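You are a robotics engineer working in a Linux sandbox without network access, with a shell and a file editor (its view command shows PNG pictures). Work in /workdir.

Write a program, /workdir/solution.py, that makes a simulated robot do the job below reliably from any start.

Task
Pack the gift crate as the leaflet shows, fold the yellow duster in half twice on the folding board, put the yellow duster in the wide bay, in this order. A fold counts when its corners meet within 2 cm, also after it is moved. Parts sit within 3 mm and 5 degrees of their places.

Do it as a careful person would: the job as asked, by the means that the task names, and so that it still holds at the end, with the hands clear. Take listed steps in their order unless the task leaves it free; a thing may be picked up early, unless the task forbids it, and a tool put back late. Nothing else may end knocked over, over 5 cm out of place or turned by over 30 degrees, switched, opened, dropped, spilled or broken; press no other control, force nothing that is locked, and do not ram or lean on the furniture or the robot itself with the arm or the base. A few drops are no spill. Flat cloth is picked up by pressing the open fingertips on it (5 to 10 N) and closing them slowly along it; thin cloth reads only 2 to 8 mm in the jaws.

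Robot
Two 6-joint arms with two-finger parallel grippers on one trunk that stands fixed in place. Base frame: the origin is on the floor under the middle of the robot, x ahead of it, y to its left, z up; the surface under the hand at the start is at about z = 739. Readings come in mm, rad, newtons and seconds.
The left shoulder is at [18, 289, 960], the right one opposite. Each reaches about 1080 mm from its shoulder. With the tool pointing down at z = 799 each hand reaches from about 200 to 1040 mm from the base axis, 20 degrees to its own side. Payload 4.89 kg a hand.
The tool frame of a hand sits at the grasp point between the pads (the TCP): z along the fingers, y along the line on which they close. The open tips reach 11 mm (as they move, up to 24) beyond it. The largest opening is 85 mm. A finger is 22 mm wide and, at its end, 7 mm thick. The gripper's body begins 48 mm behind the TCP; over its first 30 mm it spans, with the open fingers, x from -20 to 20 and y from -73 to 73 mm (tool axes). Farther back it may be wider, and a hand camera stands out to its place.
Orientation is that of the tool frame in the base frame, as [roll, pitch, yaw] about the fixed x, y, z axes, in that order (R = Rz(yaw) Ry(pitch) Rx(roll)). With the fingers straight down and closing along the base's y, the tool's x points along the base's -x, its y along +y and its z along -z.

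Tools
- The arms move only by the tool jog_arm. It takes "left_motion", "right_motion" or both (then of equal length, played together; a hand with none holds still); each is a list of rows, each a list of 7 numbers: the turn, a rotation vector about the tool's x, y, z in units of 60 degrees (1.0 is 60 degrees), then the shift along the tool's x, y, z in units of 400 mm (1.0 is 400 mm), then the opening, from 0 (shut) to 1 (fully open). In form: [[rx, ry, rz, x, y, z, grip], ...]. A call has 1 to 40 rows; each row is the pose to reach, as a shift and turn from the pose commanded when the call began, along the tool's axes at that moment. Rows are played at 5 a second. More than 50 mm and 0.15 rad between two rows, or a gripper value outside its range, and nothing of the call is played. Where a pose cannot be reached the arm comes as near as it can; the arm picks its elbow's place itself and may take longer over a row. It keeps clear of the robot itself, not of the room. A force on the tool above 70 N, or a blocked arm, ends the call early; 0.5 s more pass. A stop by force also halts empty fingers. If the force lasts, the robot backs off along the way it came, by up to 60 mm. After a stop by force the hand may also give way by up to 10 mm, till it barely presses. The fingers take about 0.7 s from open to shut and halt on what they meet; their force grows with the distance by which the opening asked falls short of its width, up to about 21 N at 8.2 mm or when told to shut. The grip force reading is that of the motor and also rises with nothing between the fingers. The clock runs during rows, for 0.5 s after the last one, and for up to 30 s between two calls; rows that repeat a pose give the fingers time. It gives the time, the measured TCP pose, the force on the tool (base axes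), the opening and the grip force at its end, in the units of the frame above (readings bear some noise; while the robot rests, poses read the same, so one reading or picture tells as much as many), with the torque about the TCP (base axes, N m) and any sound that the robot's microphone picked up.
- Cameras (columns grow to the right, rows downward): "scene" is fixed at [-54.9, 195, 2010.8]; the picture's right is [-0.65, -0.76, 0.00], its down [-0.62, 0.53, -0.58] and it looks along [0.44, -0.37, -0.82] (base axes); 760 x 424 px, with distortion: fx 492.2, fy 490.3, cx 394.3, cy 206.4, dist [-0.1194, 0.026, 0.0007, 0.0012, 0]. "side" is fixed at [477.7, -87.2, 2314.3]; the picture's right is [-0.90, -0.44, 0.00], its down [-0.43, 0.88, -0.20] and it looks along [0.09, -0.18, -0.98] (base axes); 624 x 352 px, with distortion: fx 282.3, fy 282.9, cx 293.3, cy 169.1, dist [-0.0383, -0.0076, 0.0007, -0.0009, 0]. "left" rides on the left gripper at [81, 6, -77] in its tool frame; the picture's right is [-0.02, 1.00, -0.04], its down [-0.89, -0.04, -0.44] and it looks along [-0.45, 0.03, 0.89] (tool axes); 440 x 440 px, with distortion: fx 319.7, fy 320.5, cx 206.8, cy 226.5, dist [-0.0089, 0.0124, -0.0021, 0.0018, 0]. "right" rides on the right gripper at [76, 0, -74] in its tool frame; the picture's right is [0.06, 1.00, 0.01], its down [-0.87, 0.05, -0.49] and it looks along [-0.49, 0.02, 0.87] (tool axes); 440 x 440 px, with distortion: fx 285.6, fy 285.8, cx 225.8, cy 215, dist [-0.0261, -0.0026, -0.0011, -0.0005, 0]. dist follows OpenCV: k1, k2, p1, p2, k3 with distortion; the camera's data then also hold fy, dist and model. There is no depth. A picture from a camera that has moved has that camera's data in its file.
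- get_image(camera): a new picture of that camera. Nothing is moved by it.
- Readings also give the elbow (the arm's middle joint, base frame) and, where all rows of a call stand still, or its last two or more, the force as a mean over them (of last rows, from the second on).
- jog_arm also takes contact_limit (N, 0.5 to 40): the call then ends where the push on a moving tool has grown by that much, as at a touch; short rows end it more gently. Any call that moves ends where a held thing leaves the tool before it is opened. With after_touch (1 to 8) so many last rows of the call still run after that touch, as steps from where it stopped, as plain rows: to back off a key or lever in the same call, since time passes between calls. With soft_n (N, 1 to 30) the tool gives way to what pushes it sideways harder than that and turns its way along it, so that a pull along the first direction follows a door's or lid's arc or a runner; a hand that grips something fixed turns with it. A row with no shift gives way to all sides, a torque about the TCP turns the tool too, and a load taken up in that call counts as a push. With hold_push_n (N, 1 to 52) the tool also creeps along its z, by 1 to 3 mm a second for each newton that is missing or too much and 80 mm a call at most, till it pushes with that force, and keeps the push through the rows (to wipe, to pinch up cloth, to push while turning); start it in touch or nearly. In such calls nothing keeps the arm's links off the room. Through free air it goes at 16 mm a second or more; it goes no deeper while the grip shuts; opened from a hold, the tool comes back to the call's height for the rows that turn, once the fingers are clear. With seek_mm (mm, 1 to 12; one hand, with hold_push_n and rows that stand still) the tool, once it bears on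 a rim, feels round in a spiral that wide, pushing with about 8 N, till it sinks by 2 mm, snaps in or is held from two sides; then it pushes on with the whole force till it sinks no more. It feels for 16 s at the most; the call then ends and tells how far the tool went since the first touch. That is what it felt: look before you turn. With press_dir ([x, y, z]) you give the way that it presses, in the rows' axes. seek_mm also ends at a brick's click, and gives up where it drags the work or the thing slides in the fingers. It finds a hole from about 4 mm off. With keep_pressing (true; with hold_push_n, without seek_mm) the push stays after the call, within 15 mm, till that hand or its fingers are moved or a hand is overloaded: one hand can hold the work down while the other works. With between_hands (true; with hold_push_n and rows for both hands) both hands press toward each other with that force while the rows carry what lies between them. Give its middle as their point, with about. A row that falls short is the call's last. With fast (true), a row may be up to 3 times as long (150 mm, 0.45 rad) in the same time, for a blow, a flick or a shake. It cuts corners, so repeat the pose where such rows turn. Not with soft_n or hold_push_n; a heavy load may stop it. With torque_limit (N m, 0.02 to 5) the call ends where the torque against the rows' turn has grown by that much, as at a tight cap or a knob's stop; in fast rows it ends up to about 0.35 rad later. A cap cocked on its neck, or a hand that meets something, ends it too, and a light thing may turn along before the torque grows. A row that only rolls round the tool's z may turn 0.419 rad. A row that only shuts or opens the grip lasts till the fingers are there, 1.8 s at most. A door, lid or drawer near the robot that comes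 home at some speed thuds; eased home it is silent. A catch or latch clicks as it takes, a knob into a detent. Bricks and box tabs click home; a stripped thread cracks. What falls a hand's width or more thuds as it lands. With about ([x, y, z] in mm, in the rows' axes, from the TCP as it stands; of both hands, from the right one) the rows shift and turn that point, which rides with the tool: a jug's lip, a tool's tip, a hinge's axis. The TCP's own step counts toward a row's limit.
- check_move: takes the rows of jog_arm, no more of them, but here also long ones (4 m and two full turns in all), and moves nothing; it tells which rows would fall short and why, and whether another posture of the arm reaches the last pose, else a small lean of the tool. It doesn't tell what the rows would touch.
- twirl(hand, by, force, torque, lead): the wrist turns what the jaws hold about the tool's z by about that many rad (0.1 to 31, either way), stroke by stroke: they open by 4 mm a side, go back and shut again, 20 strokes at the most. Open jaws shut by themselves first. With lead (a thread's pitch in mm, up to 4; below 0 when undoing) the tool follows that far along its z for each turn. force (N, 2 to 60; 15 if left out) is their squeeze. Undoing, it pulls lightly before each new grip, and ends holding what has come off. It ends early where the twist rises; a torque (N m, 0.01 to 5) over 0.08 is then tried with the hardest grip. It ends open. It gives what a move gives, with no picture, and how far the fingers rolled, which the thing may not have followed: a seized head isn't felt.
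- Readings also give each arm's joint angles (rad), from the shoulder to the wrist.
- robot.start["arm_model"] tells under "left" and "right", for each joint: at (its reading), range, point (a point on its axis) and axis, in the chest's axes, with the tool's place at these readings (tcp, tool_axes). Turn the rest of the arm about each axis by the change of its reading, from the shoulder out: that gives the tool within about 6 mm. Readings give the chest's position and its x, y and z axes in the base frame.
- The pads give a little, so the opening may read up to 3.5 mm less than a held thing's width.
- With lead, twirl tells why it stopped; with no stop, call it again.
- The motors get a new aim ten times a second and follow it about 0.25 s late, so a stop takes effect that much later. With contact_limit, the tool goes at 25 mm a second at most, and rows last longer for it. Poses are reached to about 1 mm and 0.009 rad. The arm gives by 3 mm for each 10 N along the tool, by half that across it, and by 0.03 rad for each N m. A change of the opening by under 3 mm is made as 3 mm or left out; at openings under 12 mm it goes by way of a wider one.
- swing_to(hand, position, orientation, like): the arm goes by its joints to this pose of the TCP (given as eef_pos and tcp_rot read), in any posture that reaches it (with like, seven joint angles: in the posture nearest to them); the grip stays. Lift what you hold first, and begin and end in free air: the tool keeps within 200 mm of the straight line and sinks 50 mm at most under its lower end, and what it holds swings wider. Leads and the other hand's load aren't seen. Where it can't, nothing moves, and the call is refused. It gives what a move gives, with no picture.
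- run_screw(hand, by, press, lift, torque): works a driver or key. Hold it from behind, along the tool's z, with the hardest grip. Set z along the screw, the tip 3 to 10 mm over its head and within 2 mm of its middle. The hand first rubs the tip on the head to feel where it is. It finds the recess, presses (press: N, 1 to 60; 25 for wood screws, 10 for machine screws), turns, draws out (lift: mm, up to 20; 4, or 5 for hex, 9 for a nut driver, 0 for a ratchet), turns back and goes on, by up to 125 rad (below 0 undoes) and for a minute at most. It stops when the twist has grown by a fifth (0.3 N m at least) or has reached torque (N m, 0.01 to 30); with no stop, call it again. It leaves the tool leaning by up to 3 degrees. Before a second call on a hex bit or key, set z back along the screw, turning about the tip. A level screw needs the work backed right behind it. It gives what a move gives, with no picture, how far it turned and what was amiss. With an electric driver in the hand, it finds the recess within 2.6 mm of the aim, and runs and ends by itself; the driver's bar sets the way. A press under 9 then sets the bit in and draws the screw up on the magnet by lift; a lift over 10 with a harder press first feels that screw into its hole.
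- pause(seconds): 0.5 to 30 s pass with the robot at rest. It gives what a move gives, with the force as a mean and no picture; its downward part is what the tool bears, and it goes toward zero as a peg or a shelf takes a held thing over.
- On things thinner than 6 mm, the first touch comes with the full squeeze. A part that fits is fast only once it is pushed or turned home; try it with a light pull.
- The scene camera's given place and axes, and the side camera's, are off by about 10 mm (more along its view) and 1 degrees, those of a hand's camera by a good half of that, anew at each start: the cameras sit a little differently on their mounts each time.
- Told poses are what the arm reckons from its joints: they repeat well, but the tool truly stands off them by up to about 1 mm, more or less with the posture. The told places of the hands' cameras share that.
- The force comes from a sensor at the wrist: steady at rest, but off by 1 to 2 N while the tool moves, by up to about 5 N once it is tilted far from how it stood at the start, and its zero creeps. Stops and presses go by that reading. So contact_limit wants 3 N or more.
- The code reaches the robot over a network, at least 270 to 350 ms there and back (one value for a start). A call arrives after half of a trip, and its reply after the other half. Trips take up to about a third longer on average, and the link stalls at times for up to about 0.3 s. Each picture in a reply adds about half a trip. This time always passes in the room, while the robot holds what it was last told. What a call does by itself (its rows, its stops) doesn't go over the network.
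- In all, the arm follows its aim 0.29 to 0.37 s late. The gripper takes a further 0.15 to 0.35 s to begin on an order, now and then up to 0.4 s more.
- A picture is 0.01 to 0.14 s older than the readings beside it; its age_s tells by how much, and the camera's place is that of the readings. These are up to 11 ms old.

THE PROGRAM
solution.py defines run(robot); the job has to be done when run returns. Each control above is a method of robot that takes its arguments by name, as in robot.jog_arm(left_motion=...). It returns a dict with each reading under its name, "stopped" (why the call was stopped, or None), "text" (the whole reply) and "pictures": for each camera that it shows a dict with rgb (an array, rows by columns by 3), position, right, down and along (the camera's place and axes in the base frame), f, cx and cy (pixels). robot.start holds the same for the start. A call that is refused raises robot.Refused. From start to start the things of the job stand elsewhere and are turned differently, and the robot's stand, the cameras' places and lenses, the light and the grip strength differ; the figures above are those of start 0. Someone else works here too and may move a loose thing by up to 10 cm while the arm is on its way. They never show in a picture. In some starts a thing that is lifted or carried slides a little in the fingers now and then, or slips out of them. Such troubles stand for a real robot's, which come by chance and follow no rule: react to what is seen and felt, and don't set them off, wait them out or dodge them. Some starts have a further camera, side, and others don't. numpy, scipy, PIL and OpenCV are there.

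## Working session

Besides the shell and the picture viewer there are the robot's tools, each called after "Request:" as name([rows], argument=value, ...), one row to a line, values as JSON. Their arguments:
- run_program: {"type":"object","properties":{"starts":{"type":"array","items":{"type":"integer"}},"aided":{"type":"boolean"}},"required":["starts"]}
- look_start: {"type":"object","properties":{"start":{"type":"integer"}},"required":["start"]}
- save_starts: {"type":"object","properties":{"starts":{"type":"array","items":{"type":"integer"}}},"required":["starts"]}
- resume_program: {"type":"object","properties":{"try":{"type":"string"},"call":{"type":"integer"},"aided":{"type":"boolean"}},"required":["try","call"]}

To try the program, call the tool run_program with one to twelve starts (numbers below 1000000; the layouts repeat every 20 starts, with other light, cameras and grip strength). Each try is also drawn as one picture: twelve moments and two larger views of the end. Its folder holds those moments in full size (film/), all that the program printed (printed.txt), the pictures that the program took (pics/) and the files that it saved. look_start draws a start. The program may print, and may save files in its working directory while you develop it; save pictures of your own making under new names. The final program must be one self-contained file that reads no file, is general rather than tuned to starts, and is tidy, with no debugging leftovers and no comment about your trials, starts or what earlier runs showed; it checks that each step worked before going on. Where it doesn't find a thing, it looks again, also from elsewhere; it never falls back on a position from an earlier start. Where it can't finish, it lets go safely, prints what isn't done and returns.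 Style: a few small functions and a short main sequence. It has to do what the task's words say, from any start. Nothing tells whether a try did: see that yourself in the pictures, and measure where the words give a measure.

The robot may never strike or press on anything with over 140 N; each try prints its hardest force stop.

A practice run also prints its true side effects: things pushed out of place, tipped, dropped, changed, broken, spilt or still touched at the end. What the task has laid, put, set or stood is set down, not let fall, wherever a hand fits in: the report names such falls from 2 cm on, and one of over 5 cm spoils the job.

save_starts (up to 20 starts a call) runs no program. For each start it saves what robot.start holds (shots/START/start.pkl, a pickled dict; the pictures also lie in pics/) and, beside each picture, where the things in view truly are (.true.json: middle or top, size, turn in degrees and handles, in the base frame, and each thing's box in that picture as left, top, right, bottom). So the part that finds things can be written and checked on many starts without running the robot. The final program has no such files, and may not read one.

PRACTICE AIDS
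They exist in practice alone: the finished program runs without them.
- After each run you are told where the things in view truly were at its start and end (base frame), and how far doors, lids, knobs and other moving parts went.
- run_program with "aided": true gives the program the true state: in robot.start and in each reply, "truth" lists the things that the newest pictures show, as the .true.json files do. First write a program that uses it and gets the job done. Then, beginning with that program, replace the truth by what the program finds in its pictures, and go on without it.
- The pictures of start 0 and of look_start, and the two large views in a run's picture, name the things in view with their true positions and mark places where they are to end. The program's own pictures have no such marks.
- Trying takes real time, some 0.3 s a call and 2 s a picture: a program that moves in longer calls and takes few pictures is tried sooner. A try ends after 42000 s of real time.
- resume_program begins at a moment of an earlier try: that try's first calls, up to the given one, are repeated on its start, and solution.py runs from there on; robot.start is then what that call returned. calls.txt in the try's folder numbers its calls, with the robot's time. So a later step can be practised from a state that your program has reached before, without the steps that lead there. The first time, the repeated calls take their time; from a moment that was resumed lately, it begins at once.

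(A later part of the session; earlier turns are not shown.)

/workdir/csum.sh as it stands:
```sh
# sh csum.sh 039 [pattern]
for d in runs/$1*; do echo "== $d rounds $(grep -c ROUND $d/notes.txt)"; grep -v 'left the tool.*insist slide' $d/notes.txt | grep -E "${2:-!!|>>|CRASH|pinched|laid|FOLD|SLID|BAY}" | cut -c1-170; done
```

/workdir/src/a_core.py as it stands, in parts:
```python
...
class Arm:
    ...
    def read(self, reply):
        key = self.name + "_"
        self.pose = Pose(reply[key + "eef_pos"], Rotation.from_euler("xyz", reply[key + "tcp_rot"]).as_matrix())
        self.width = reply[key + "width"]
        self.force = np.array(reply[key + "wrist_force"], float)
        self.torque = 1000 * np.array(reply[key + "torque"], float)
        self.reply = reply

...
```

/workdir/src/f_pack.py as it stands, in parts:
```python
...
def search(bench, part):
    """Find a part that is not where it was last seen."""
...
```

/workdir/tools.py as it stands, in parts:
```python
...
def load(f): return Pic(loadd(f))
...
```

```bash
cd /workdir; sh csum.sh 069 'CRASH|FOLD|END|PUT|!!| over |fold2' | cut -c1-150
```

```text
== runs/069_start10 rounds 3
333 over [35. 17.] [248, 260, 254, 237, 356, 348] [[-219, -114, -21], [-216, 133, 3], [38, 133, 6], [17, -126, 6]]
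356 over [30. 13.] [247, 260, 253, 241, 361, 348] [[-219, -117, -16], [-212, 130, 3], [42, 131, 6], [21, -129, 6]]
377 over [27. 15.] [246, 260, 254, 244, 363, 347] [[-219, -115, -12], [-215, 131, 3], [40, 140, 6], [25, -120, 6]]
463 FOLD1 [251, 257, 4, 13, 255, 253] [[35, -116, 17], [60, 134, 9], [59, 138, 7], [25, -117, 8]]
463 fold2 right 10
530 over [22.] [249, 258, 6, 16, 254, 253] [[29, 66, 18], [-220, 77, 0], [-224, 78, -5], [33, 53, 8]]
593 FOLD2 [5, 17, 3, 17, 5, 13] [[31, 68, 13], [34, 63, 15], [35, 67, 17], [35, 52, 7]]
677 END [3, 18, 8, 11, 7, 10] [[-144, -235, 14], [-141, -236, 15], [-148, -240, 17], [-134, -233, 8]]
== runs/069_start16 rounds 1
242 over [33. 30.] [244, 248, 253, 256, 359, 349] [[22, -86, 5], [-220, -79, -29], [-224, 175, -26], [23, 170, 5]]
262 over [31. 30.] [244, 248, 253, 256, 359, 349] [[23, -87, 5], [-219, -80, -29], [-223, 173, -25], [23, 169, 5]]
282 over [31. 28.] [245, 250, 254, 256, 360, 351] [[24, -87, 5], [-219, -80, -29], [-224, 174, -25], [25, 170, 5]]
302 PUT BACK
342 over [31. 28.] [245, 252, 255, 256, 362, 351] [[24, -70, 5], [-219, -63, -29], [-225, 192, -23], [26, 186, 3]]
363 over [28. 27.] [247, 254, 255, 257, 363, 353] [[26, -70, 5], [-220, -64, -27], [-227, 191, -21], [27, 187, 3]]
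383 PUT BACK
386 !! right stopped in row 9 (right hand): the held thing left the tool; the commanded pose is now the measured one [22.86 -3.34 14.46] insist put_ba
422 over [31. 29.] [242, 249, 256, 256, 359, 350] [[23, -102, 5], [-218, -97, -29], [-224, 159, -26], [24, 154, 6]]
443 over [33. 32.] [241, 247, 255, 255, 358, 348] [[22, -102, 5], [-218, -98, -29], [-224, 157, -27], [21, 153, 6]]
465 over [27. 24.] [248, 257, 252, 256, 365, 351] [[26, -107, 5], [-220, -98, -26], [-228, 154, -14], [29, 149, 6]]
552 FOLD1 [24, 10, 244, 257, 264, 237] [[50, -108, 5], [39, -90, 17], [17, 154, 6], [26, 148, 5]]
552 fold2 right 10
619 over [20.] [25, 8, 243, 257, 262, 238] [[37, 77, 5], [17, 68, 18], [-225, 69, -5], [-220, 76, -4]]
679 FOLD2 [9, 9, 12, 13, 8, 16] [[42, 79, 5], [36, 72, 6], [43, 79, 13], [37, 86, 15]]
755 END [9, 10, 11, 13, 9, 14] [[-146, -239, 6], [-140, -247, 7], [-144, -239, 15], [-152, -246, 16]]
== runs/069_start17 rounds 2
252 over [31. 29.] [242, 249, 253, 253, 358, 347] [[19, -119, 6], [-222, -108, -21], [-221, 146, -25], [26, 135, 6]]
273 over [33. 31.] [241, 243, 254, 253, 355, 346] [[18, -118, 6], [-222, -108, -24], [-216, 147, -31], [24, 135, 6]]
292 over [36. 27.] [239, 252, 255, 252, 362, 343] [[15, -122, 6], [-221, -104, -27], [-222, 152, -19], [29, 130, 6]]
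312 PUT BACK
350 over [30. 27.] [241, 253, 253, 253, 361, 347] [[20, -103, 6], [-220, -91, -19], [-223, 162, -20], [29, 151, 6]]
372 over [30. 28.] [242, 250, 253, 253, 359, 347] [[20, -101, 6], [-221, -90, -20], [-222, 163, -23], [27, 153, 6]]
391 over [30. 29.] [242, 249, 254, 254, 359, 348] [[20, -101, 6], [-221, -91, -20], [-221, 164, -25], [26, 154, 6]]
428 PUT BACK
477 over [32. 29.] [246, 249, 254, 254, 359, 351] [[18, -134, 6], [-227, -121, -20], [-221, 134, -25], [26, 121, 6]]
497 over [33. 32.] [246, 241, 255, 254, 355, 351] [[18, -138, 6], [-227, -128, -22], [-215, 127, -31], [24, 116, 6]]
514 over [35. 36.] [241, 237, 255, 253, 351, 347] [[15, -133, 6], [-225, -125, -25], [-215, 130, -33], [19, 120, 6]]
534 PUT BACK
572 over [26. 26.] [247, 252, 255, 253, 361, 351] [[25, -78, 6], [-222, -71, -10], [-223, 184, -19], [28, 176, 3]]
593 over [34. 22.] [245, 255, 254, 252, 364, 349] [[16, -88, 6], [-227, -67, -22], [-221, 188, -13], [33, 164, 6]]
613 over [36. 30.] [241, 245, 255, 255, 357, 348] [[14, -84, 6], [-225, -71, -25], [-218, 185, -29], [25, 171, 5]]
635 PUT BACK
674 over [36. 35.] [241, 238, 255, 254, 351, 348] [[15, -150, 6], [-224, -141, -25], [-214, 114, -33], [21, 104, 6]]
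696 over [32. 31.] [246, 243, 255, 254, 356, 351] [[19, -152, 6], [-226, -142, -22], [-217, 113, -31], [24, 102, 6]]
733 PUT BACK
762 CRASH [('run', 1845), ('fold_duster', 1726), ('first_fold', 1660), ('fold', 1637)] Failed("the duster's edge is not to be had")
== runs/069_start18 rounds 1
239 over [34. 28.] [237, 242, 256, 256, 357, 343] [[18, -94, 5], [-217, -84, -23], [-219, 172, -27], [22, 162, 5]]
259 over [36. 31.] [234, 238, 255, 256, 355, 341] [[16, -93, 5], [-216, -82, -28], [-216, 174, -30], [20, 163, 5]]
277 over [35. 28.] [235, 244, 256, 256, 358, 343] [[16, -94, 5], [-217, -82, -26], [-219, 174, -27], [23, 162, 5]]
296 PUT BACK
335 over [33. 25.] [238, 247, 255, 255, 361, 344] [[19, -77, 5], [-218, -64, -23], [-222, 191, -22], [24, 179, 2]]
355 over [34. 29.] [236, 240, 256, 255, 356, 343] [[17, -74, 5], [-217, -65, -26], [-217, 192, -29], [21, 181, 0]]
373 over [35. 28.] [236, 242, 257, 254, 357, 342] [[17, -74, 5], [-217, -64, -27], [-218, 194, -29], [22, 181, 1]]
393 PUT BACK
428 over [35. 29.] [235, 241, 255, 255, 356, 343] [[17, -110, 5], [-216, -100, -27], [-217, 156, -29], [22, 145, 5]]
448 over [33. 32.] [237, 238, 256, 255, 352, 345] [[19, -106, 5], [-217, -102, -25], [-218, 153, -32], [18, 149, 5]]
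466 over [36. 30.] [232, 240, 256, 255, 354, 341] [[16, -109, 5], [-213, -100, -29], [-217, 156, -30], [20, 147, 5]]
487 PUT BACK
528 over [26. 23.] [242, 252, 256, 254, 362, 348] [[26, -53, 5], [-215, -48, -13], [-224, 209, -16], [28, 201, 0]]
546 over [35. 30.] [233, 241, 257, 255, 357, 342] [[17, -55, 5], [-214, -46, -29], [-217, 212, -29], [22, 201, 0]]
565 over [36. 26.] [231, 248, 256, 255, 360, 341] [[15, -58, 5], [-213, -44, -30], [-222, 213, -22], [25, 198, 0]]
585 PUT BACK
621 over [30. 30.] [240, 239, 257, 257, 354, 349] [[22, -127, 5], [-217, -125, -18], [-217, 132, -31], [20, 130, 5]]
641 PUT BACK
658 CRASH [('run', 1845), ('fold_duster', 1726), ('first_fold', 1660), ('fold', 1637)] Failed("the duster's edge is not to be had")
== runs/069_start19 rounds 1
228 over [32. 27.] [248, 250, 256, 261, 362, 355] [[22, -116, 5], [-225, -106, -20], [-222, 150, -22], [27, 145, 6]]
246 over [36. 32.] [243, 242, 257, 260, 357, 351] [[19, -116, 5], [-222, -107, -28], [-216, 150, -31], [23, 144, 6]]
264 over [24. 25.] [252, 253, 256, 261, 364, 358] [[30, -112, 5], [-222, -107, -12], [-223, 149, -17], [29, 149, 6]]
348 FOLD1 [10, 6, 260, 263, 269, 254] [[36, -117, 5], [40, -108, 7], [44, 152, 7], [44, 146, 6]]
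348 fold2 right 10
412 over [21.] [8, 4, 256, 260, 264, 252] [[38, 75, 5], [30, 77, 7], [-226, 71, -3], [-222, 72, -3]]
473 FOLD2 [6, 8, 9, 6, 7, 2] [[32, 81, 5], [26, 81, 7], [33, 74, 7], [26, 78, 7]]
544 END [4, 4, 14, 22, 18, 18] [[-138, -199, 6], [-139, -203, 8], [-138, -217, 8], [-139, -221, 9]]
== runs/069_start2 rounds 1
208 !! left None [ 0.58 -0.02  7.  ] press slide
278 over [32. 51.] [236, 227, 253, 258, 352, 338] [[20, -142, 6], [-214, -143, -29], [-224, 110, -29], [0, 116, 6]]
302 over [28. 43.] [240, 235, 253, 258, 354, 344] [[24, -138, 6], [-214, -141, -27], [-225, 112, -29], [8, 119, 6]]
324 over [34. 37.] [236, 234, 255, 259, 361, 334] [[16, -148, 6], [-216, -127, -30], [-219, 126, 0], [15, 112, 6]]
345 PUT BACK
383 over [41. 24.] [231, 243, 255, 260, 363, 334] [[7, -143, 6], [-217, -106, -36], [-213, 147, 1], [28, 117, 6]]
404 over [37. 27.] [233, 251, 253, 258, 363, 340] [[12, -140, 6], [-217, -118, -33], [-225, 135, -18], [25, 118, 6]]
425 over [33. 35.] [235, 243, 254, 259, 358, 343] [[18, -133, 6], [-215, -126, -29], [-225, 129, -27], [16, 127, 6]]
446 PUT BACK
485 over [31. 48.] [238, 229, 254, 259, 354, 340] [[21, -158, 6], [-214, -159, -29], [-225, 96, -26], [3, 101, 6]]
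505 over [37. 45.] [233, 230, 254, 261, 357, 335] [[14, -165, 5], [-216, -152, -33], [-222, 102, -22], [7, 96, 6]]
527 over [35. 41.] [235, 235, 253, 261, 359, 337] [[15, -165, 5], [-217, -151, -32], [-223, 103, -21], [11, 96, 6]]
546 PUT BACK
573 !! left stopped in row 3 (left hand): the held thing left the tool; the commanded pose is now the measured one [ 0.22  0.63 -2.44] press slide
587 over [25. 13.] [244, 259, 251, 257, 365, 350] [[24, -117, 6], [-219, -96, -16], [-220, 155, 1], [39, 141, 6]]
607 over [36. 42.] [235, 235, 254, 260, 363, 332] [[15, -118, 6], [-217, -98, -31], [-225, 154, -3], [10, 143, 6]]
628 over [26. 35.] [247, 222, 254, 258, 358, 334] [[25, -112, 6], [-220, -89, -18], [-205, 163, 8], [17, 146, 6]]
641 !! right the arm fell short [-16.05  -3.32 -26.48] move take_edge
641 PUT BACK
682 over [35. 33.] [236, 221, 254, 252, 353, 327] [[13, -186, 1], [-219, -156, -28], [-200, 95, 9], [19, 66, 6]]
702 over [33. 30.] [235, 235, 254, 252, 357, 333] [[16, -186, 1], [-218, -163, -27], [-212, 90, 4], [22, 67, 6]]
723 over [35. 38.] [234, 228, 252, 251, 354, 328] [[15, -187, 1], [-217, -167, -27], [-213, 84, 3], [15, 64, 6]]
744 PUT BACK
762 CRASH [('run', 1845), ('fold_duster', 1726), ('first_fold', 1660), ('fold', 1637)] Failed("the duster's edge is not to be had")
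== runs/069_start25 rounds 2
281 over [28. 29.] [248, 241, 254, 261, 362, 349] [[27, -124, 6], [-219, -114, -23], [-218, 141, -28], [22, 137, 7]]
302 over [25. 25.] [250, 248, 253, 262, 366, 350] [[29, -121, 6], [-219, -109, -17], [-222, 145, -20], [25, 141, 7]]
323 over [31. 20.] [245, 252, 254, 259, 368, 347] [[23, -127, 6], [-220, -105, -25], [-220, 150, -14], [31, 133, 8]]
412 FOLD1 [6, 21, 256, 261, 259, 260] [[32, -125, 6], [38, -123, 8], [45, 134, 10], [25, 136, 6]]
412 fold2 left 90
519 over [22.] [7, 22, 254, 260, 258, 257] [[34, 151, 6], [30, 157, 8], [-224, 156, 3], [-226, 135, -5]]
572 FOLD2 [5, 18, 7, 9, 13, 13] [[35, 151, 6], [33, 156, 7], [31, 163, 10], [33, 144, 12]]
648 END [25, 18, 10, 29, 31, 10] [[-148, -192, 7], [-150, -217, 9], [-159, -221, 9], [-140, -220, 12]]
== runs/069_start29 rounds 1
210 !! left None [1.05 0.07 7.01] press slide
241 !! left None [0.68 0.03 7.41] press slide
284 over [28. 27.] [249, 246, 252, 258, 358, 353] [[24, -78, 5], [-224, -69, -19], [-220, 183, -25], [25, 181, 1]]
306 over [29. 17.] [250, 256, 252, 256, 365, 352] [[23, -81, 5], [-225, -60, -22], [-219, 192, -10], [37, 175, 3]]
331 over [29. 30.] [247, 239, 253, 259, 353, 353] [[23, -78, 5], [-223, -72, -23], [-214, 182, -31], [23, 181, 1]]
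353 PUT BACK
383 !! left None [ 1.28 -0.91  6.83] press slide
397 over [27. 26.] [249, 250, 252, 260, 362, 353] [[25, -64, 5], [-222, -54, -19], [-222, 198, -20], [27, 196, 0]]
417 PUT BACK
445 !! left stopped in row 3 (left hand): the held thing left the tool; the commanded pose is now the measured one [ 0.32  0.51 -3.1 ] press slide
450 !! left stopped in row 3 (left hand): the held thing left the tool; the commanded pose is now the measured one [0.02 0.11 0.76] press slide
464 over [24. 24.] [250, 250, 253, 259, 361, 356] [[28, -94, 5], [-221, -88, -14], [-221, 166, -19], [28, 166, 6]]
556 FOLD1 [3, 23, 255, 261, 253, 263] [[41, -90, 5], [39, -92, 8], [24, 163, 25], [13, 171, 6]]
556 fold2 left 70
663 over [23.] [4, 21, 256, 259, 255, 260] [[27, 133, 5], [28, 129, 7], [-228, 135, 4], [-231, 121, -12]]
685 CRASH [('run', 1845), ('fold_duster', 1728), ('second_fold', 1687), ('fold', 1630), ('turn_over', 1588), ('swing', 1564), ('insist', 1344), ('move
== runs/069_start32 rounds 1
243 over [21. 27.] [228, 249, 240, 255, 350, 335] [[30, -125, 5], [-198, -123, 7], [-225, 114, -22], [22, 131, 7]]
263 over [27. 25.] [231, 251, 242, 255, 353, 338] [[23, -129, 5], [-208, -120, 6], [-226, 121, -18], [24, 126, 6]]
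281 over [28. 24.] [232, 253, 242, 255, 354, 339] [[22, -129, 5], [-209, -118, 8], [-227, 123, -16], [25, 126, 6]]
300 PUT BACK
338 over [27. 23.] [233, 254, 246, 257, 358, 340] [[23, -112, 5], [-210, -100, 10], [-228, 144, -16], [26, 145, 6]]
358 PUT BACK
400 over [26. 27.] [243, 243, 253, 256, 357, 348] [[24, -145, 5], [-219, -139, -15], [-219, 115, -26], [22, 112, 6]]
439 PUT BACK
488 over [29. 21.] [243, 254, 252, 256, 364, 347] [[21, -98, 5], [-221, -82, -19], [-225, 170, -13], [29, 158, 6]]
508 over [31. 24.] [241, 247, 254, 255, 360, 346] [[18, -97, 5], [-222, -83, -23], [-221, 171, -23], [25, 159, 6]]
530 over [31. 24.] [241, 247, 254, 256, 360, 347] [[18, -97, 5], [-222, -83, -24], [-221, 171, -23], [25, 160, 6]]
550 PUT BACK
554 !! right stopped in row 13 (right hand): the arm was blocked (forearm on something outside); the commanded pose is now the measured one [15.99  5.
589 over [27. 28.] [244, 238, 253, 257, 354, 349] [[22, -164, 5], [-221, -157, -19], [-216, 96, -28], [21, 94, 6]]
608 PUT BACK
625 CRASH [('run', 1845), ('fold_duster', 1726), ('first_fold', 1660), ('fold', 1637)] Failed("the duster's edge is not to be had")
== runs/069_start33 rounds 5
428 over [23. 26.] [248, 260, 255, 248, 363, 352] [[-221, 126, -14], [26, 121, 11], [31, -135, 6], [-229, -123, -4]]
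448 over [20. 22.] [246, 261, 255, 250, 363, 352] [[-217, 132, -12], [29, 125, 11], [34, -130, 6], [-227, -118, -4]]
531 FOLD1 [15, 5, 254, 260, 263, 251] [[39, 134, 11], [28, 124, 6], [47, -129, 6], [51, -126, 8]]
531 fold2 left 30
594 over [21.] [16, 8, 249, 255, 261, 244] [[-224, 92, 6], [-212, 82, 1], [38, 96, 6], [32, 102, 8]]
642 FOLD2 [21, 6, 25, 2, 4, 21] [[40, 96, 7], [21, 87, 13], [44, 96, 6], [38, 98, 7]]
713 END [14, 3, 29, 14, 15, 28] [[-138, -243, 10], [-136, -256, 17], [-141, -228, 7], [-143, -230, 8]]
== runs/069_start63 rounds 1
271 over [31. 25.] [243, 245, 257, 257, 356, 353] [[22, -91, 4], [-218, -85, -29], [-217, 172, -27], [27, 167, 5]]
292 over [33. 28.] [239, 238, 257, 258, 351, 351] [[20, -92, 4], [-217, -89, -30], [-214, 168, -32], [22, 166, 5]]
312 over [30. 24.] [243, 247, 256, 257, 357, 353] [[23, -93, 4], [-219, -87, -28], [-219, 169, -26], [27, 165, 4]]
352 PUT BACK
403 over [32. 29.] [236, 239, 255, 259, 352, 348] [[20, -74, 4], [-214, -68, -30], [-214, 188, -32], [23, 185, -1]]
426 over [33. 29.] [236, 239, 256, 257, 352, 347] [[20, -75, 4], [-214, -69, -30], [-214, 188, -32], [24, 183, -1]]
447 over [30. 27.] [239, 244, 254, 259, 357, 348] [[23, -75, 4], [-215, -68, -29], [-218, 187, -29], [25, 184, -1]]
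467 PUT BACK
470 !! right stopped in row 7 (right hand): the held thing left the tool; the commanded pose is now the measured one [26.06  0.71 14.79] insist put_ba
508 over [32. 28.] [236, 239, 255, 258, 352, 347] [[21, -107, 4], [-213, -101, -29], [-213, 154, -32], [24, 151, 4]]
528 over [35. 31.] [235, 237, 255, 257, 350, 347] [[19, -108, 4], [-214, -104, -30], [-214, 151, -33], [21, 150, 4]]
548 over [35. 30.] [235, 237, 255, 258, 351, 346] [[18, -109, 4], [-214, -102, -30], [-213, 153, -33], [22, 149, 4]]
570 PUT BACK
611 over [30. 26.] [239, 248, 254, 258, 359, 349] [[22, -59, 4], [-216, -49, -28], [-221, 205, -25], [27, 200, -1]]
630 over [32. 29.] [235, 239, 255, 259, 353, 346] [[20, -56, 4], [-213, -50, -30], [-215, 206, -32], [23, 203, -1]]
652 over [31. 28.] [236, 240, 255, 259, 353, 347] [[21, -56, 4], [-213, -50, -29], [-215, 206, -31], [24, 203, -1]]
673 PUT BACK
712 over [28. 38.] [245, 233, 254, 260, 348, 354] [[26, -118, 4], [-218, -126, -21], [-216, 128, -37], [14, 142, 4]]
732 over [30. 28.] [240, 241, 256, 259, 354, 351] [[24, -127, 4], [-215, -123, -27], [-214, 133, -32], [25, 132, 4]]
752 PUT BACK
757 !! right stopped in row 14 (right hand): the held thing left the tool; the commanded pose is now the measured one [ 0.22 -0.23  0.35] insist put_b
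774 CRASH [('run', 1845), ('fold_duster', 1726), ('first_fold', 1660), ('fold', 1637)] Failed("the duster's edge is not to be had")
== runs/069_start8 rounds 4
379 !! left None [1.55 0.39 7.78] press slide
400 over [25. 19.] [249, 260, 256, 251, 366, 352] [[-223, -98, -13], [-220, 151, 0], [36, 161, 6], [27, -99, 6]]
425 over [36.  6.] [243, 260, 255, 241, 354, 352] [[-222, -77, -29], [-204, 164, 1], [50, 147, 6], [15, -111, 6]]
436 !! left stopped in row 4 (left hand): the held thing left the tool; the commanded pose is now the measured one [ 0.23  1.42 -2.64] press slide
450 over [38.  6.] [244, 261, 257, 239, 353, 353] [[-223, -75, -30], [-206, 166, 1], [50, 147, 6], [12, -112, 6]]
470 PUT BACK
474 !! right stopped in row 12 (right hand): the held thing left the tool; the commanded pose is now the measured one [ 0.11 -0.03 -0.13] insist put_b
515 over [28. 22.] [245, 258, 256, 245, 359, 350] [[-220, -77, -20], [-222, 167, 0], [34, 177, 1], [24, -82, 6]]
538 ON END 11.2
612 FOLD1 [248, 259, 11, 20, 253, 255] [[12, -79, 25], [34, 169, 11], [42, 172, 3], [8, -86, 6]]
612 fold2 left 90
725 over [18.] [248, 259, 12, 19, 252, 255] [[30, 150, 25], [-218, 149, 5], [-221, 157, -4], [38, 148, 7]]
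748 CRASH [('run', 1845), ('fold_duster', 1728), ('second_fold', 1687), ('fold', 1630), ('turn_over', 1588), ('swing', 1564), ('insist', 1344), ('move
```

```bash
cd /workdir && grep -h CRASH runs/069_start{29,8}/notes.txt | cut -c150-600; grep -E '>>|hold |!!|PUT' runs/069_start32/notes.txt | cut -c1-170; for s in 10 16 19 25 33; do grep -A30 FOLD2 runs/069_start$s/notes.txt | grep -E ' c |took|hold|END|see' | cut -c1-140; done; tail -5 runs/069_start8/notes.txt | cut -c1-200
```

```text
e', 345), ('play', 1754), ('play', 324), ('call', 68), ('_answer', 54)] Refused('row 1 steps farther than a row can; nothing moved')
e', 345), ('play', 1754), ('play', 324), ('call', 68), ('_answer', 54)] Refused('row 1 steps farther than a row can; nothing moved')
217 !! left stopped in row 2 (left hand): the held thing left the tool; the commanded pose is now the measured one [-0.1 -0.7 -2.7] insist slide
238 !! left stopped in row 2 (left hand): the held thing left the tool; the commanded pose is now the measured one [-0.1 -0.2 -2.8] insist slide
258 !! left stopped in row 2 (left hand): the held thing left the tool; the commanded pose is now the measured one [ 1.1  0.7 -3. ] insist slide
291 hold right -102 30 15 40 9
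300 PUT BACK
333 !! left stopped in row 2 (left hand): the held thing left the tool; the commanded pose is now the measured one [ 0.3 -0.2 -3.1] insist slide
348 hold right -82 30 15 40 14
358 PUT BACK
396 !! left stopped in row 2 (left hand): the held thing left the tool; the commanded pose is now the measured one [ 0.3  0.5 -2.5] insist slide
410 hold right -113 30 15 40 9
429 hold left 83 45 0 48 -22
439 PUT BACK
483 !! left stopped in row 2 (left hand): the held thing left the tool; the commanded pose is now the measured one [ 1.1 -0.1 -1.8] insist slide
503 !! left stopped in row 2 (left hand): the held thing left the tool; the commanded pose is now the measured one [ 2.2  0.9 -3. ] insist slide
524 !! left stopped in row 2 (left hand): the held thing left the tool; the commanded pose is now the measured one [ 1.8  0.5 -3.5] insist slide
540 hold right -56 45 30 48 0
550 PUT BACK
554 !! right stopped in row 13 (right hand): the arm was blocked (forearm on something outside); the commanded pose is now the measured one [15.99  5.94 21.63] insist put
556 >> heard: thud
584 !! left stopped in row 2 (left hand): the held thing left the tool; the commanded pose is now the measured one [-0.1 -0.3 -3.6] insist slide
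599 hold right -130 15 0 40 19
608 PUT BACK
625   see 0.25 [132. 136.] 1.098 4 [113 128 122 132]
635 hold right -74 0 0 48 -14
646 took 3.2 [6, 17, 5, 16, 3, 12] [[-112, 3, 14], [-110, -2, 15], [-110, 3, 17], [-108, -11, 7]]
649 c 3.2 [7, 18, 8, 16, 6, 10] [[-131, 4, 9], [-126, -2, 9], [-125, 7, 10], [-125, -12, 6]]
651 c 3.2 [5, 17, 7, 15, 5, 10] [[-160, -9, 9], [-155, -11, 9], [-157, -4, 9], [-150, -21, 6]]
653 c 3.2 [6, 18, 8, 15, 6, 10] [[-183, -32, 7], [-177, -32, 7], [-183, -26, 8], [-170, -39, 5]]
655 c 3.2 [5, 18, 8, 14, 6, 10] [[-195, -61, 6], [-190, -58, 6], [-198, -55, 7], [-180, -62, 3]]
656 c 3.2 [5, 19, 8, 15, 6, 11] [[-194, -92, 6], [-191, -87, 6], [-199, -88, 7], [-180, -87, 3]]
659 c 3.2 [6, 18, 8, 15, 5, 10] [[-159, -119, 9], [-155, -114, 9], [-163, -115, 9], [-145, -114, 6]]
661 c 3.2 [5, 26, 13, 17, 9, 13] [[-147, -151, 13], [-143, -148, 13], [-155, -149, 19], [-132, -152, 6]]
663 c 3.2 [3, 16, 7, 11, 5, 9] [[-153, -206, 13], [-150, -207, 14], [-157, -206, 17], [-143, -206, 8]]
665 c 3.2 [4, 17, 8, 12, 5, 9] [[-148, -220, 14], [-144, -219, 15], [-152, -218, 17], [-137, -218, 8]]
666 c 3.2 [3, 17, 7, 12, 5, 10] [[-144, -233, 15], [-141, -234, 16], [-148, -233, 18], [-134, -233, 8]]
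677 END [3, 18, 8, 11, 7, 10] [[-144, -235, 14], [-141, -236, 15], [-148, -240, 17], [-134, -233, 8]]
704   see 0.25 [124. 134.] 1.099 -1 [118 126 114 124]
713 hold right -70 0 0 48 -19
725 took 3.6 [9, 8, 10, 14, 9, 14] [[-116, 1, 5], [-123, -5, 6], [-118, 0, 14], [-124, 5, 16]]
728 c 3.1 [9, 9, 9, 10, 5, 11] [[-125, 1, 5], [-132, -4, 8], [-124, 0, 10], [-129, 7, 13]]
730 c 3.1 [9, 9, 8, 10, 3, 11] [[-155, -7, 5], [-160, -14, 8], [-155, -8, 8], [-162, -4, 11]]
731 c 3.1 [8, 9, 8, 10, 3, 11] [[-179, -27, 3], [-180, -35, 6], [-178, -27, 6], [-186, -26, 10]]
733 c 3.1 [9, 9, 8, 10, 4, 12] [[-191, -54, 0], [-189, -62, 4], [-190, -54, 4], [-198, -56, 8]]
735 c 3.1 [10, 8, 8, 10, 4, 12] [[-193, -81, 0], [-187, -88, 4], [-192, -81, 4], [-198, -86, 8]]
737 c 3.1 [9, 8, 8, 8, 2, 10] [[-142, -120, 5], [-138, -127, 7], [-141, -120, 7], [-148, -126, 9]]
740 c 3.1 [13, 12, 12, 20, 17, 15] [[-143, -174, 0], [-136, -174, 12], [-139, -162, 11], [-148, -167, 19]]
742 c 3.1 [7, 9, 9, 9, 6, 13] [[-145, -209, 10], [-139, -214, 10], [-143, -209, 16], [-152, -214, 15]]
743 c 3.1 [9, 10, 10, 12, 8, 14] [[-146, -225, 6], [-139, -231, 7], [-142, -225, 14], [-150, -231, 16]]
745 c 3.1 [8, 10, 10, 13, 9, 14] [[-146, -242, 6], [-141, -249, 7], [-144, -242, 15], [-152, -249, 16]]
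755 END [9, 10, 11, 13, 9, 14] [[-146, -239, 6], [-140, -247, 7], [-144, -239, 15], [-152, -246, 16]]
495   see 0.24 [126. 135.] 1.11 2 [115 129 120 124]
504 hold right -67 25 0 48 -24
514 took 3.2 [6, 8, 9, 19, 13, 13] [[-102, 9, 5], [-108, 9, 7], [-112, 0, 7], [-120, 3, 8]]
517 c 3.2 [5, 8, 9, 17, 13, 12] [[-119, 10, 5], [-124, 9, 7], [-129, 1, 7], [-136, 5, 8]]
519 c 3.2 [7, 8, 9, 19, 14, 12] [[-146, 3, 5], [-152, 0, 7], [-154, -9, 7], [-162, -8, 8]]
521 c 3.2 [5, 8, 9, 18, 13, 12] [[-172, -13, 4], [-176, -17, 5], [-174, -26, 6], [-182, -28, 6]]
522 c 3.2 [5, 7, 10, 19, 14, 13] [[-189, -35, 0], [-192, -40, 1], [-188, -49, 3], [-194, -53, 4]]
524 c 3.2 [6, 8, 9, 19, 14, 13] [[-196, -63, 0], [-196, -69, 1], [-189, -75, 3], [-193, -82, 4]]
527 c 3.2 [5, 8, 9, 17, 13, 12] [[-139, -93, 5], [-138, -98, 7], [-130, -103, 7], [-134, -110, 8]]
529 c 3.2 [5, 8, 10, 21, 15, 16] [[-131, -121, 5], [-132, -126, 7], [-127, -136, 9], [-131, -140, 15]]
531 c 3.2 [2, 3, 11, 14, 13, 12] [[-146, -185, 23], [-145, -187, 22], [-141, -190, 12], [-142, -193, 12]]
533 c 3.2 [5, 3, 14, 21, 18, 17] [[-142, -185, 6], [-141, -189, 9], [-138, -203, 8], [-140, -206, 9]]
534 c 3.2 [4, 3, 12, 20, 17, 16] [[-138, -199, 6], [-138, -203, 8], [-138, -216, 8], [-139, -219, 9]]
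544 END [4, 4, 14, 22, 18, 18] [[-138, -199, 6], [-139, -203, 8], [-138, -217, 8], [-139, -221, 9]]
595   see 0.25 [117. 133.] 1.118 0 [106 124 108 130]
604 hold right -69 25 15 40 25
616 took 5.3 [5, 18, 8, 11, 13, 14] [[-115, 0, 6], [-117, 6, 6], [-121, 13, 9], [-123, -5, 12]]
619 c 4.8 [5, 18, 7, 12, 13, 12] [[-130, 3, 6], [-134, 7, 6], [-138, 14, 6], [-138, -5, 10]]
621 c 4.8 [6, 18, 7, 11, 13, 12] [[-161, -9, 5], [-166, -7, 6], [-171, -2, 5], [-165, -18, 10]]
623 c 4.8 [5, 18, 8, 12, 13, 12] [[-186, -32, 1], [-192, -33, 1], [-199, -31, 1], [-186, -44, 6]]
625 c 4.8 [5, 19, 8, 12, 13, 12] [[-196, -61, 1], [-199, -65, 1], [-208, -66, 0], [-190, -71, 6]]
627 c 4.8 [5, 18, 7, 11, 12, 12] [[-193, -89, 1], [-195, -94, 1], [-202, -98, 1], [-185, -97, 6]]
629 c 4.8 [5, 18, 7, 13, 12, 13] [[-157, -110, 6], [-159, -115, 6], [-165, -120, 6], [-146, -118, 9]]
632 c 4.8 [17, 19, 9, 24, 24, 15] [[-144, -126, 6], [-148, -143, 8], [-155, -148, 11], [-137, -145, 19]]
634 c 4.8 [16, 20, 9, 24, 22, 14] [[-158, -186, 22], [-156, -196, 9], [-163, -202, 8], [-143, -201, 11]]
635 c 4.8 [21, 20, 9, 29, 28, 13] [[-151, -186, 17], [-152, -206, 9], [-160, -212, 9], [-140, -213, 12]]
637 c 4.8 [25, 20, 10, 32, 32, 12] [[-148, -192, 7], [-150, -217, 9], [-159, -222, 9], [-139, -222, 12]]
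648 END [25, 18, 10, 29, 31, 10] [[-148, -192, 7], [-150, -217, 9], [-159, -221, 9], [-140, -220, 12]]
666   see 0.26 [135. 136.] 1.128 -4 [127 131 120 122]
675 hold right -69 25 0 40 57
685 took 2.8 [21, 6, 33, 10, 12, 29] [[-108, -7, 9], [-127, -8, 17], [-96, -4, 6], [-101, 0, 7]]
688 c 2.4 [18, 5, 28, 9, 11, 25] [[-123, -6, 8], [-139, -6, 16], [-113, -2, 6], [-117, 1, 6]]
689 c 2.4 [15, 6, 25, 8, 10, 22] [[-149, -13, 8], [-160, -19, 16], [-140, -7, 6], [-146, -5, 6]]
691 c 2.4 [15, 5, 24, 8, 9, 22] [[-169, -29, 7], [-177, -39, 14], [-164, -20, 5], [-169, -20, 5]]
693 c 2.4 [15, 4, 25, 8, 10, 22] [[-183, -54, 3], [-186, -66, 13], [-181, -44, 1], [-185, -46, 1]]
694 c 2.4 [15, 4, 25, 8, 10, 22] [[-183, -77, 4], [-181, -88, 14], [-185, -67, 1], [-187, -70, 1]]
697 c 2.4 [14, 4, 23, 7, 9, 21] [[-140, -112, 8], [-137, -125, 14], [-142, -103, 6], [-145, -107, 6]]
699 c 2.4 [25, 4, 37, 13, 13, 35] [[-135, -152, 15], [-136, -160, 39], [-140, -144, 6], [-144, -146, 7]]
700 c 2.4 [14, 2, 22, 10, 9, 23] [[-145, -211, 22], [-144, -224, 15], [-150, -207, 28], [-152, -207, 29]]
702 c 2.4 [16, 2, 28, 12, 12, 28] [[-140, -221, 10], [-140, -237, 15], [-144, -209, 7], [-146, -210, 8]]
704 c 2.8 [13, 3, 27, 13, 14, 26] [[-136, -242, 10], [-134, -255, 16], [-140, -229, 7], [-142, -230, 8]]
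713 END [14, 3, 29, 14, 15, 28] [[-138, -243, 10], [-136, -256, 17], [-141, -228, 7], [-143, -230, 8]]
740 took 2.0 [243, 257, 10, 19, 250, 250] [[30, 150, 25], [-213, 148, 17], [-219, 154, 11], [38, 148, 7]]
745 p 0.2 [2.0] [194, 229, 23, 19, 218, 206] [[30, 150, 25], [-162, 149, 57], [-185, 151, 61], [38, 148, 7]]
748 p 0.5 [2.0] [143, 163, 8, 19, 147, 160] [[30, 150, 25], [-90, 148, 103], [-94, 155, 103], [38, 148, 7]]
748 drift 1 3
748 CRASH [('run', 1845), ('fold_duster', 1728), ('second_fold', 1687), ('fold', 1630), ('turn_over', 1588), ('swing', 1564), ('insist', 1344), ('move', 345), ('play', 1754), ('play', 324), ('call', 6
```

```bash
cd /workdir && for r in 063 064 065 066 067; do for d in runs/${r}_*; do a=$(grep -h FOLD2 $d/notes.txt | sed 's/.*FOLD2 \(\[[^]]*\]\).*/\1/'); t=$(grep -A30 FOLD2 $d/notes.txt | grep took | sed 's/.*took \([^]]*\]\).*/\1/'); b=$(grep -h END $d/notes.txt | sed 's/.*END \(\[[^]]*\]\).*/\1/'); [ -n "$b" ] && echo $d $a "|" $t "|" $b; done; done 2>/dev/null; cat t_by.py
```

```text
runs/066_start10 [19, 11, 18, 8, 5, 15] | 9.6 [18, 22, 28, 7, 17, 15] | [17, 18, 21, 9, 13, 13]
runs/066_start12 [14, 2, 16, 8, 9, 15] | 2.9 [13, 1, 12, 5, 4, 12] | [14, 1, 10, 7, 7, 11]
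runs/066_start13 [2, 3, 8, 11, 8, 11] | 3.3 [2, 3, 5, 3, 5, 1] | [5, 1, 4, 7, 5, 4]
runs/066_start14 [10, 5, 4, 19, 14, 9] | 2.9 [31, 5, 5, 39, 35, 10] | [39, 2, 3, 43, 42, 5]
runs/066_start15 [4, 17, 14, 27, 12, 31] | 2.8 [3, 17, 13, 28, 11, 30] | [5, 10, 7, 16, 7, 18]
runs/066_start16 [28, 38, 6, 21, 23, 44] | 3.6 [26, 37, 6, 21, 24, 42] | [32, 33, 8, 15, 29, 38]
runs/066_start17 [18, 9, 9, 23, 16, 12] | 3.2 [19, 8, 3, 27, 21, 8] | [15, 7, 3, 23, 17, 7]
runs/066_start18 [9, 10, 13, 28, 17, 23] | 2.9 [9, 10, 11, 28, 18, 21] | [9, 9, 8, 22, 14, 16]
runs/066_start19 [16, 14, 17, 17, 5, 18] | 2.8 [8, 14, 16, 10, 10, 14] | [6, 16, 6, 13, 6, 10]
runs/066_start9 [6, 6, 13, 16, 11, 16] | 3.2 [8, 6, 9, 14, 8, 12] | [7, 3, 5, 13, 10, 8]
# python3 t_by.py SCALE COLS run:func:i,j ...
from dev import *
exec(use('a_','b_','c_'))
ims=[]
for a in sys.argv[3:]:
    pat,fn,idx=a.split(':')
    for d in sorted(glob.glob('runs/'+pat)):
        L=[(p,l) for p,l in looks(globals(),d) if not fn or fn in l['by']]
        for i in idx.split(','):
            p,l=min(L,key=lambda v:abs(v[1]['t']-float(i[1:]))) if i[0]=='t' else L[int(i)]
            im=p.rgb.copy(); cv2.putText(im,f'{d.split("start")[1]} t{l["t"]:.0f} {l["arm"][0]}',(2,22),0,.8,(0,255,255),2); ims.append(im)
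sc=float(sys.argv[1]); save('v/a.png',cv2.resize(tile(ims,int(sys.argv[2])),None,fx=sc,fy=sc,interpolation=cv2.INTER_AREA))
```

```bash
cd /workdir && cat t_f1.py; cat > t_g.py <<'EOF'
# python3 t_g.py RUN [starts]: corners relative to the lowest one at each look from FOLD2 on
import json,glob,sys,re,numpy as np
for d in sorted(glob.glob(f'runs/{sys.argv[1]}_*')):
    if sys.argv[2:] and d.split('start')[1] not in sys.argv[2:]: continue
    N=open(d+'/notes.txt').read(); m=re.search(r'^(\d+) FOLD2',N,re.M)
    if not m: continue
    print(d); low=None
    for l in json.load(open(d+'/log.json'))['looks']:
        T=[t for t in l['truth'] or [] if 'duster' in t['name']]
        if l['t']<int(m[1])-1 or not T: continue
        x,y,z,a=l['table']; R=np.array([[np.cos(a),-np.sin(a),0],[np.sin(a),np.cos(a),0],[0,0,1]])
        c=(np.array(T[0]['own_corners'])-[x,y,z])@R
        if low is None: low=c[:,2].argmin()
        print('  %4d %-12s'%(l['t'],l['by'][min(2,len(l['by'])-1)] if l['by'][0]=='view' else l['by'][0]),c[low].round().astype(int).tolist(),(c-c[low]).round().astype(int).tolist())
EOF
python3 t_g.py 069; python3 t_g.py 068 17 19 63 8
```

```text
# evolution of the true corners through a fold: python3 t_f1.py 066 0|1 [starts]
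from dev import *
import re,json
exec(use('a_','b_','c_','g_'))
k=int(sys.argv[2])
for d in sorted(glob.glob(f'runs/{sys.argv[1]}*'),key=lambda d:int(d.split('start')[1])):
    s=d.split('start')[1]
    if sys.argv[3:] and s not in sys.argv[3:]: continue
    L=[(p,l) for p,l in looks(globals(),d) if 'see_duster' in l['by']]
    I=[i for i,(p,l) in enumerate(L) if 'offer' in l['by']]
    if len(I)<=k: continue
    print('==',s)
    for i in (I[k]-1,I[k]):
        p,l=L[i]; table=level(l['table'][:3],l['table'][3]); C=table.local(get(l['truth'],'duster')[0]['own_corners']); c=Cloth(p,table)
        print(' see',C.round().astype(int).tolist(),'vis',c.corners[::-1].round().astype(int).tolist())
    t0=l['t']; n=0
    for line in open(d+'/notes.txt'):
        w=line.split()
        if w[0].isdigit() and int(w[0])>t0 and (w[1] in('took',) or w[1]=='p' and w[2] in('0.5','1','1.05') or w[1].startswith('FOLD')):
            print(' ',w[1],w[2] if w[1]=='p' else '',line[line.index('[['):].strip())
            if w[1].startswith('FOLD'): break
runs/069_start10
   593 see_duster   [35, 52, 7] [[-3, 16, 6], [-1, 11, 8], [0, 14, 10], [0, 0, 0]]
   625 see_duster   [-108, -9, 7] [[-4, 15, 7], [-2, 10, 8], [-2, 15, 10], [0, 0, 0]]
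   646 take_edge    [-108, -11, 7] [[-4, 15, 7], [-1, 9, 8], [-2, 14, 10], [0, 0, 0]]
   676 run          [-134, -233, 8] [[-10, -3, 6], [-7, -3, 7], [-14, -7, 9], [0, 0, 0]]
runs/069_start16
   679 see_duster   [42, 79, 5] [[0, 0, 0], [-6, -7, 1], [1, 0, 8], [-5, 7, 10]]
   703 see_duster   [-102, -2, 5] [[0, 0, 0], [-7, -5, 1], [0, 2, 9], [-8, 6, 10]]
   724 take_edge    [-116, 1, 5] [[0, 0, 0], [-7, -6, 1], [-2, -1, 9], [-9, 4, 11]]
   754 run          [-146, -239, 6] [[0, 0, 0], [6, -7, 1], [2, 0, 9], [-5, -7, 10]]
runs/069_start19
   473 see_duster   [32, 81, 5] [[0, 0, 0], [-6, 0, 2], [1, -7, 2], [-6, -3, 2]]
   494 see_duster   [-104, 7, 5] [[0, 0, 0], [-6, 0, 2], [0, -6, 2], [-7, -3, 2]]
   514 take_edge    [-102, 9, 5] [[0, 0, 0], [-6, 0, 2], [-10, -9, 2], [-18, -6, 3]]
   544 run          [-138, -199, 6] [[0, 0, 0], [-1, -4, 2], [0, -18, 2], [-1, -22, 3]]
runs/069_start25
   572 see_duster   [35, 151, 6] [[0, 0, 0], [-2, 5, 1], [-4, 12, 4], [-2, -7, 6]]
   594 see_duster   [-107, -2, 6] [[0, 0, 0], [-2, 4, 1], [-4, 12, 4], [-3, -7, 7]]
   615 take_edge    [-115, 0, 6] [[0, 0, 0], [-2, 5, 0], [-6, 12, 3], [-8, -6, 6]]
   648 run          [-148, -192, 7] [[0, 0, 0], [-2, -25, 2], [-10, -30, 2], [8, -28, 5]]
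runs/069_start33
   642 see_duster   [44, 96, 6] [[-4, 0, 1], [-23, -9, 7], [0, 0, 0], [-6, 2, 1]]
   665 see_duster   [-91, -3, 6] [[-6, 1, 1], [-28, -2, 10], [0, 0, 0], [-7, 5, 0]]
   684 take_edge    [-96, -4, 6] [[-12, -3, 3], [-32, -4, 11], [0, 0, 0], [-5, 4, 1]]
   713 run          [-141, -228, 7] [[3, -15, 3], [5, -28, 10], [0, 0, 0], [-2, -2, 1]]
runs/068_start17
   457 see_duster   [39, -47, 5] [[-5, -4, 14], [-3, 2, 2], [5, -5, 1], [0, 0, 0]]
   477 see_duster   [-102, -136, 5] [[-6, -5, 14], [-3, 3, 2], [5, -5, 1], [0, 0, 0]]
   497 take_edge    [-104, -131, 5] [[-21, -22, 14], [-2, 3, 2], [5, -4, 1], [0, 0, 0]]
   527 run          [-22, -249, 5] [[26, -35, 11], [-1, 2, 3], [6, 6, 1], [0, 0, 0]]
runs/068_start19
   476 see_duster   [34, -50, 5] [[11, -7, 4], [7, -6, 2], [2, -6, 1], [0, 0, 0]]
   495 see_duster   [-112, -136, 5] [[8, -9, 3], [5, -8, 2], [3, -7, 1], [0, 0, 0]]
   515 take_edge    [-113, -136, 5] [[6, -5, 4], [4, -5, 2], [2, -6, 1], [0, 0, 0]]
   545 run          [-131, -239, 6] [[100, 15, 2], [97, 15, 0], [19, 19, 0], [0, 0, 0]]
runs/068_start63
   495 see_duster   [38, -104, 4] [[6, -1, 10], [7, 0, 2], [0, 2, 1], [0, 0, 0]]
   515 see_duster   [-107, -141, 4] [[5, -3, 9], [6, -1, 2], [0, 1, 1], [0, 0, 0]]
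   536 take_edge    [-109, -142, 4] [[1, 2, 10], [2, 4, 2], [1, 1, 1], [0, 0, 0]]
   567 run          [-137, -224, 5] [[65, 18, 0], [58, 19, 1], [29, 18, 0], [0, 0, 0]]
runs/068_start8
   704 see_duster   [45, -72, 6] [[0, 0, 0], [-12, 5, 2], [-5, 0, 0], [-12, -3, 4]]
   727 see_duster   [-103, -144, 6] [[0, 0, 0], [-11, 6, 2], [-4, 2, 0], [-12, -2, 4]]
   748 take_edge    [-103, -138, 6] [[0, 0, 0], [-12, 2, 2], [-5, -3, 0], [-15, -5, 4]]
   779 run          [-84, -218, 7] [[0, 0, 0], [-15, -6, 0], [-46, -16, 0], [20, -14, 0]]
```

```bash
cd /workdir && python3 t_by.py 0.7 5 '069_start1[069]:see_duster:-1' '069_start25:see_duster:-1' '069_start33:see_duster:-1' '069_start1[069]:take_edge:-1' '069_start25:take_edge:-1' '069_start33:take_edge:-1' '069_start1[069]::-1' '069_start25::-1' '069_start33::-1'
```

```text
(no output)
```

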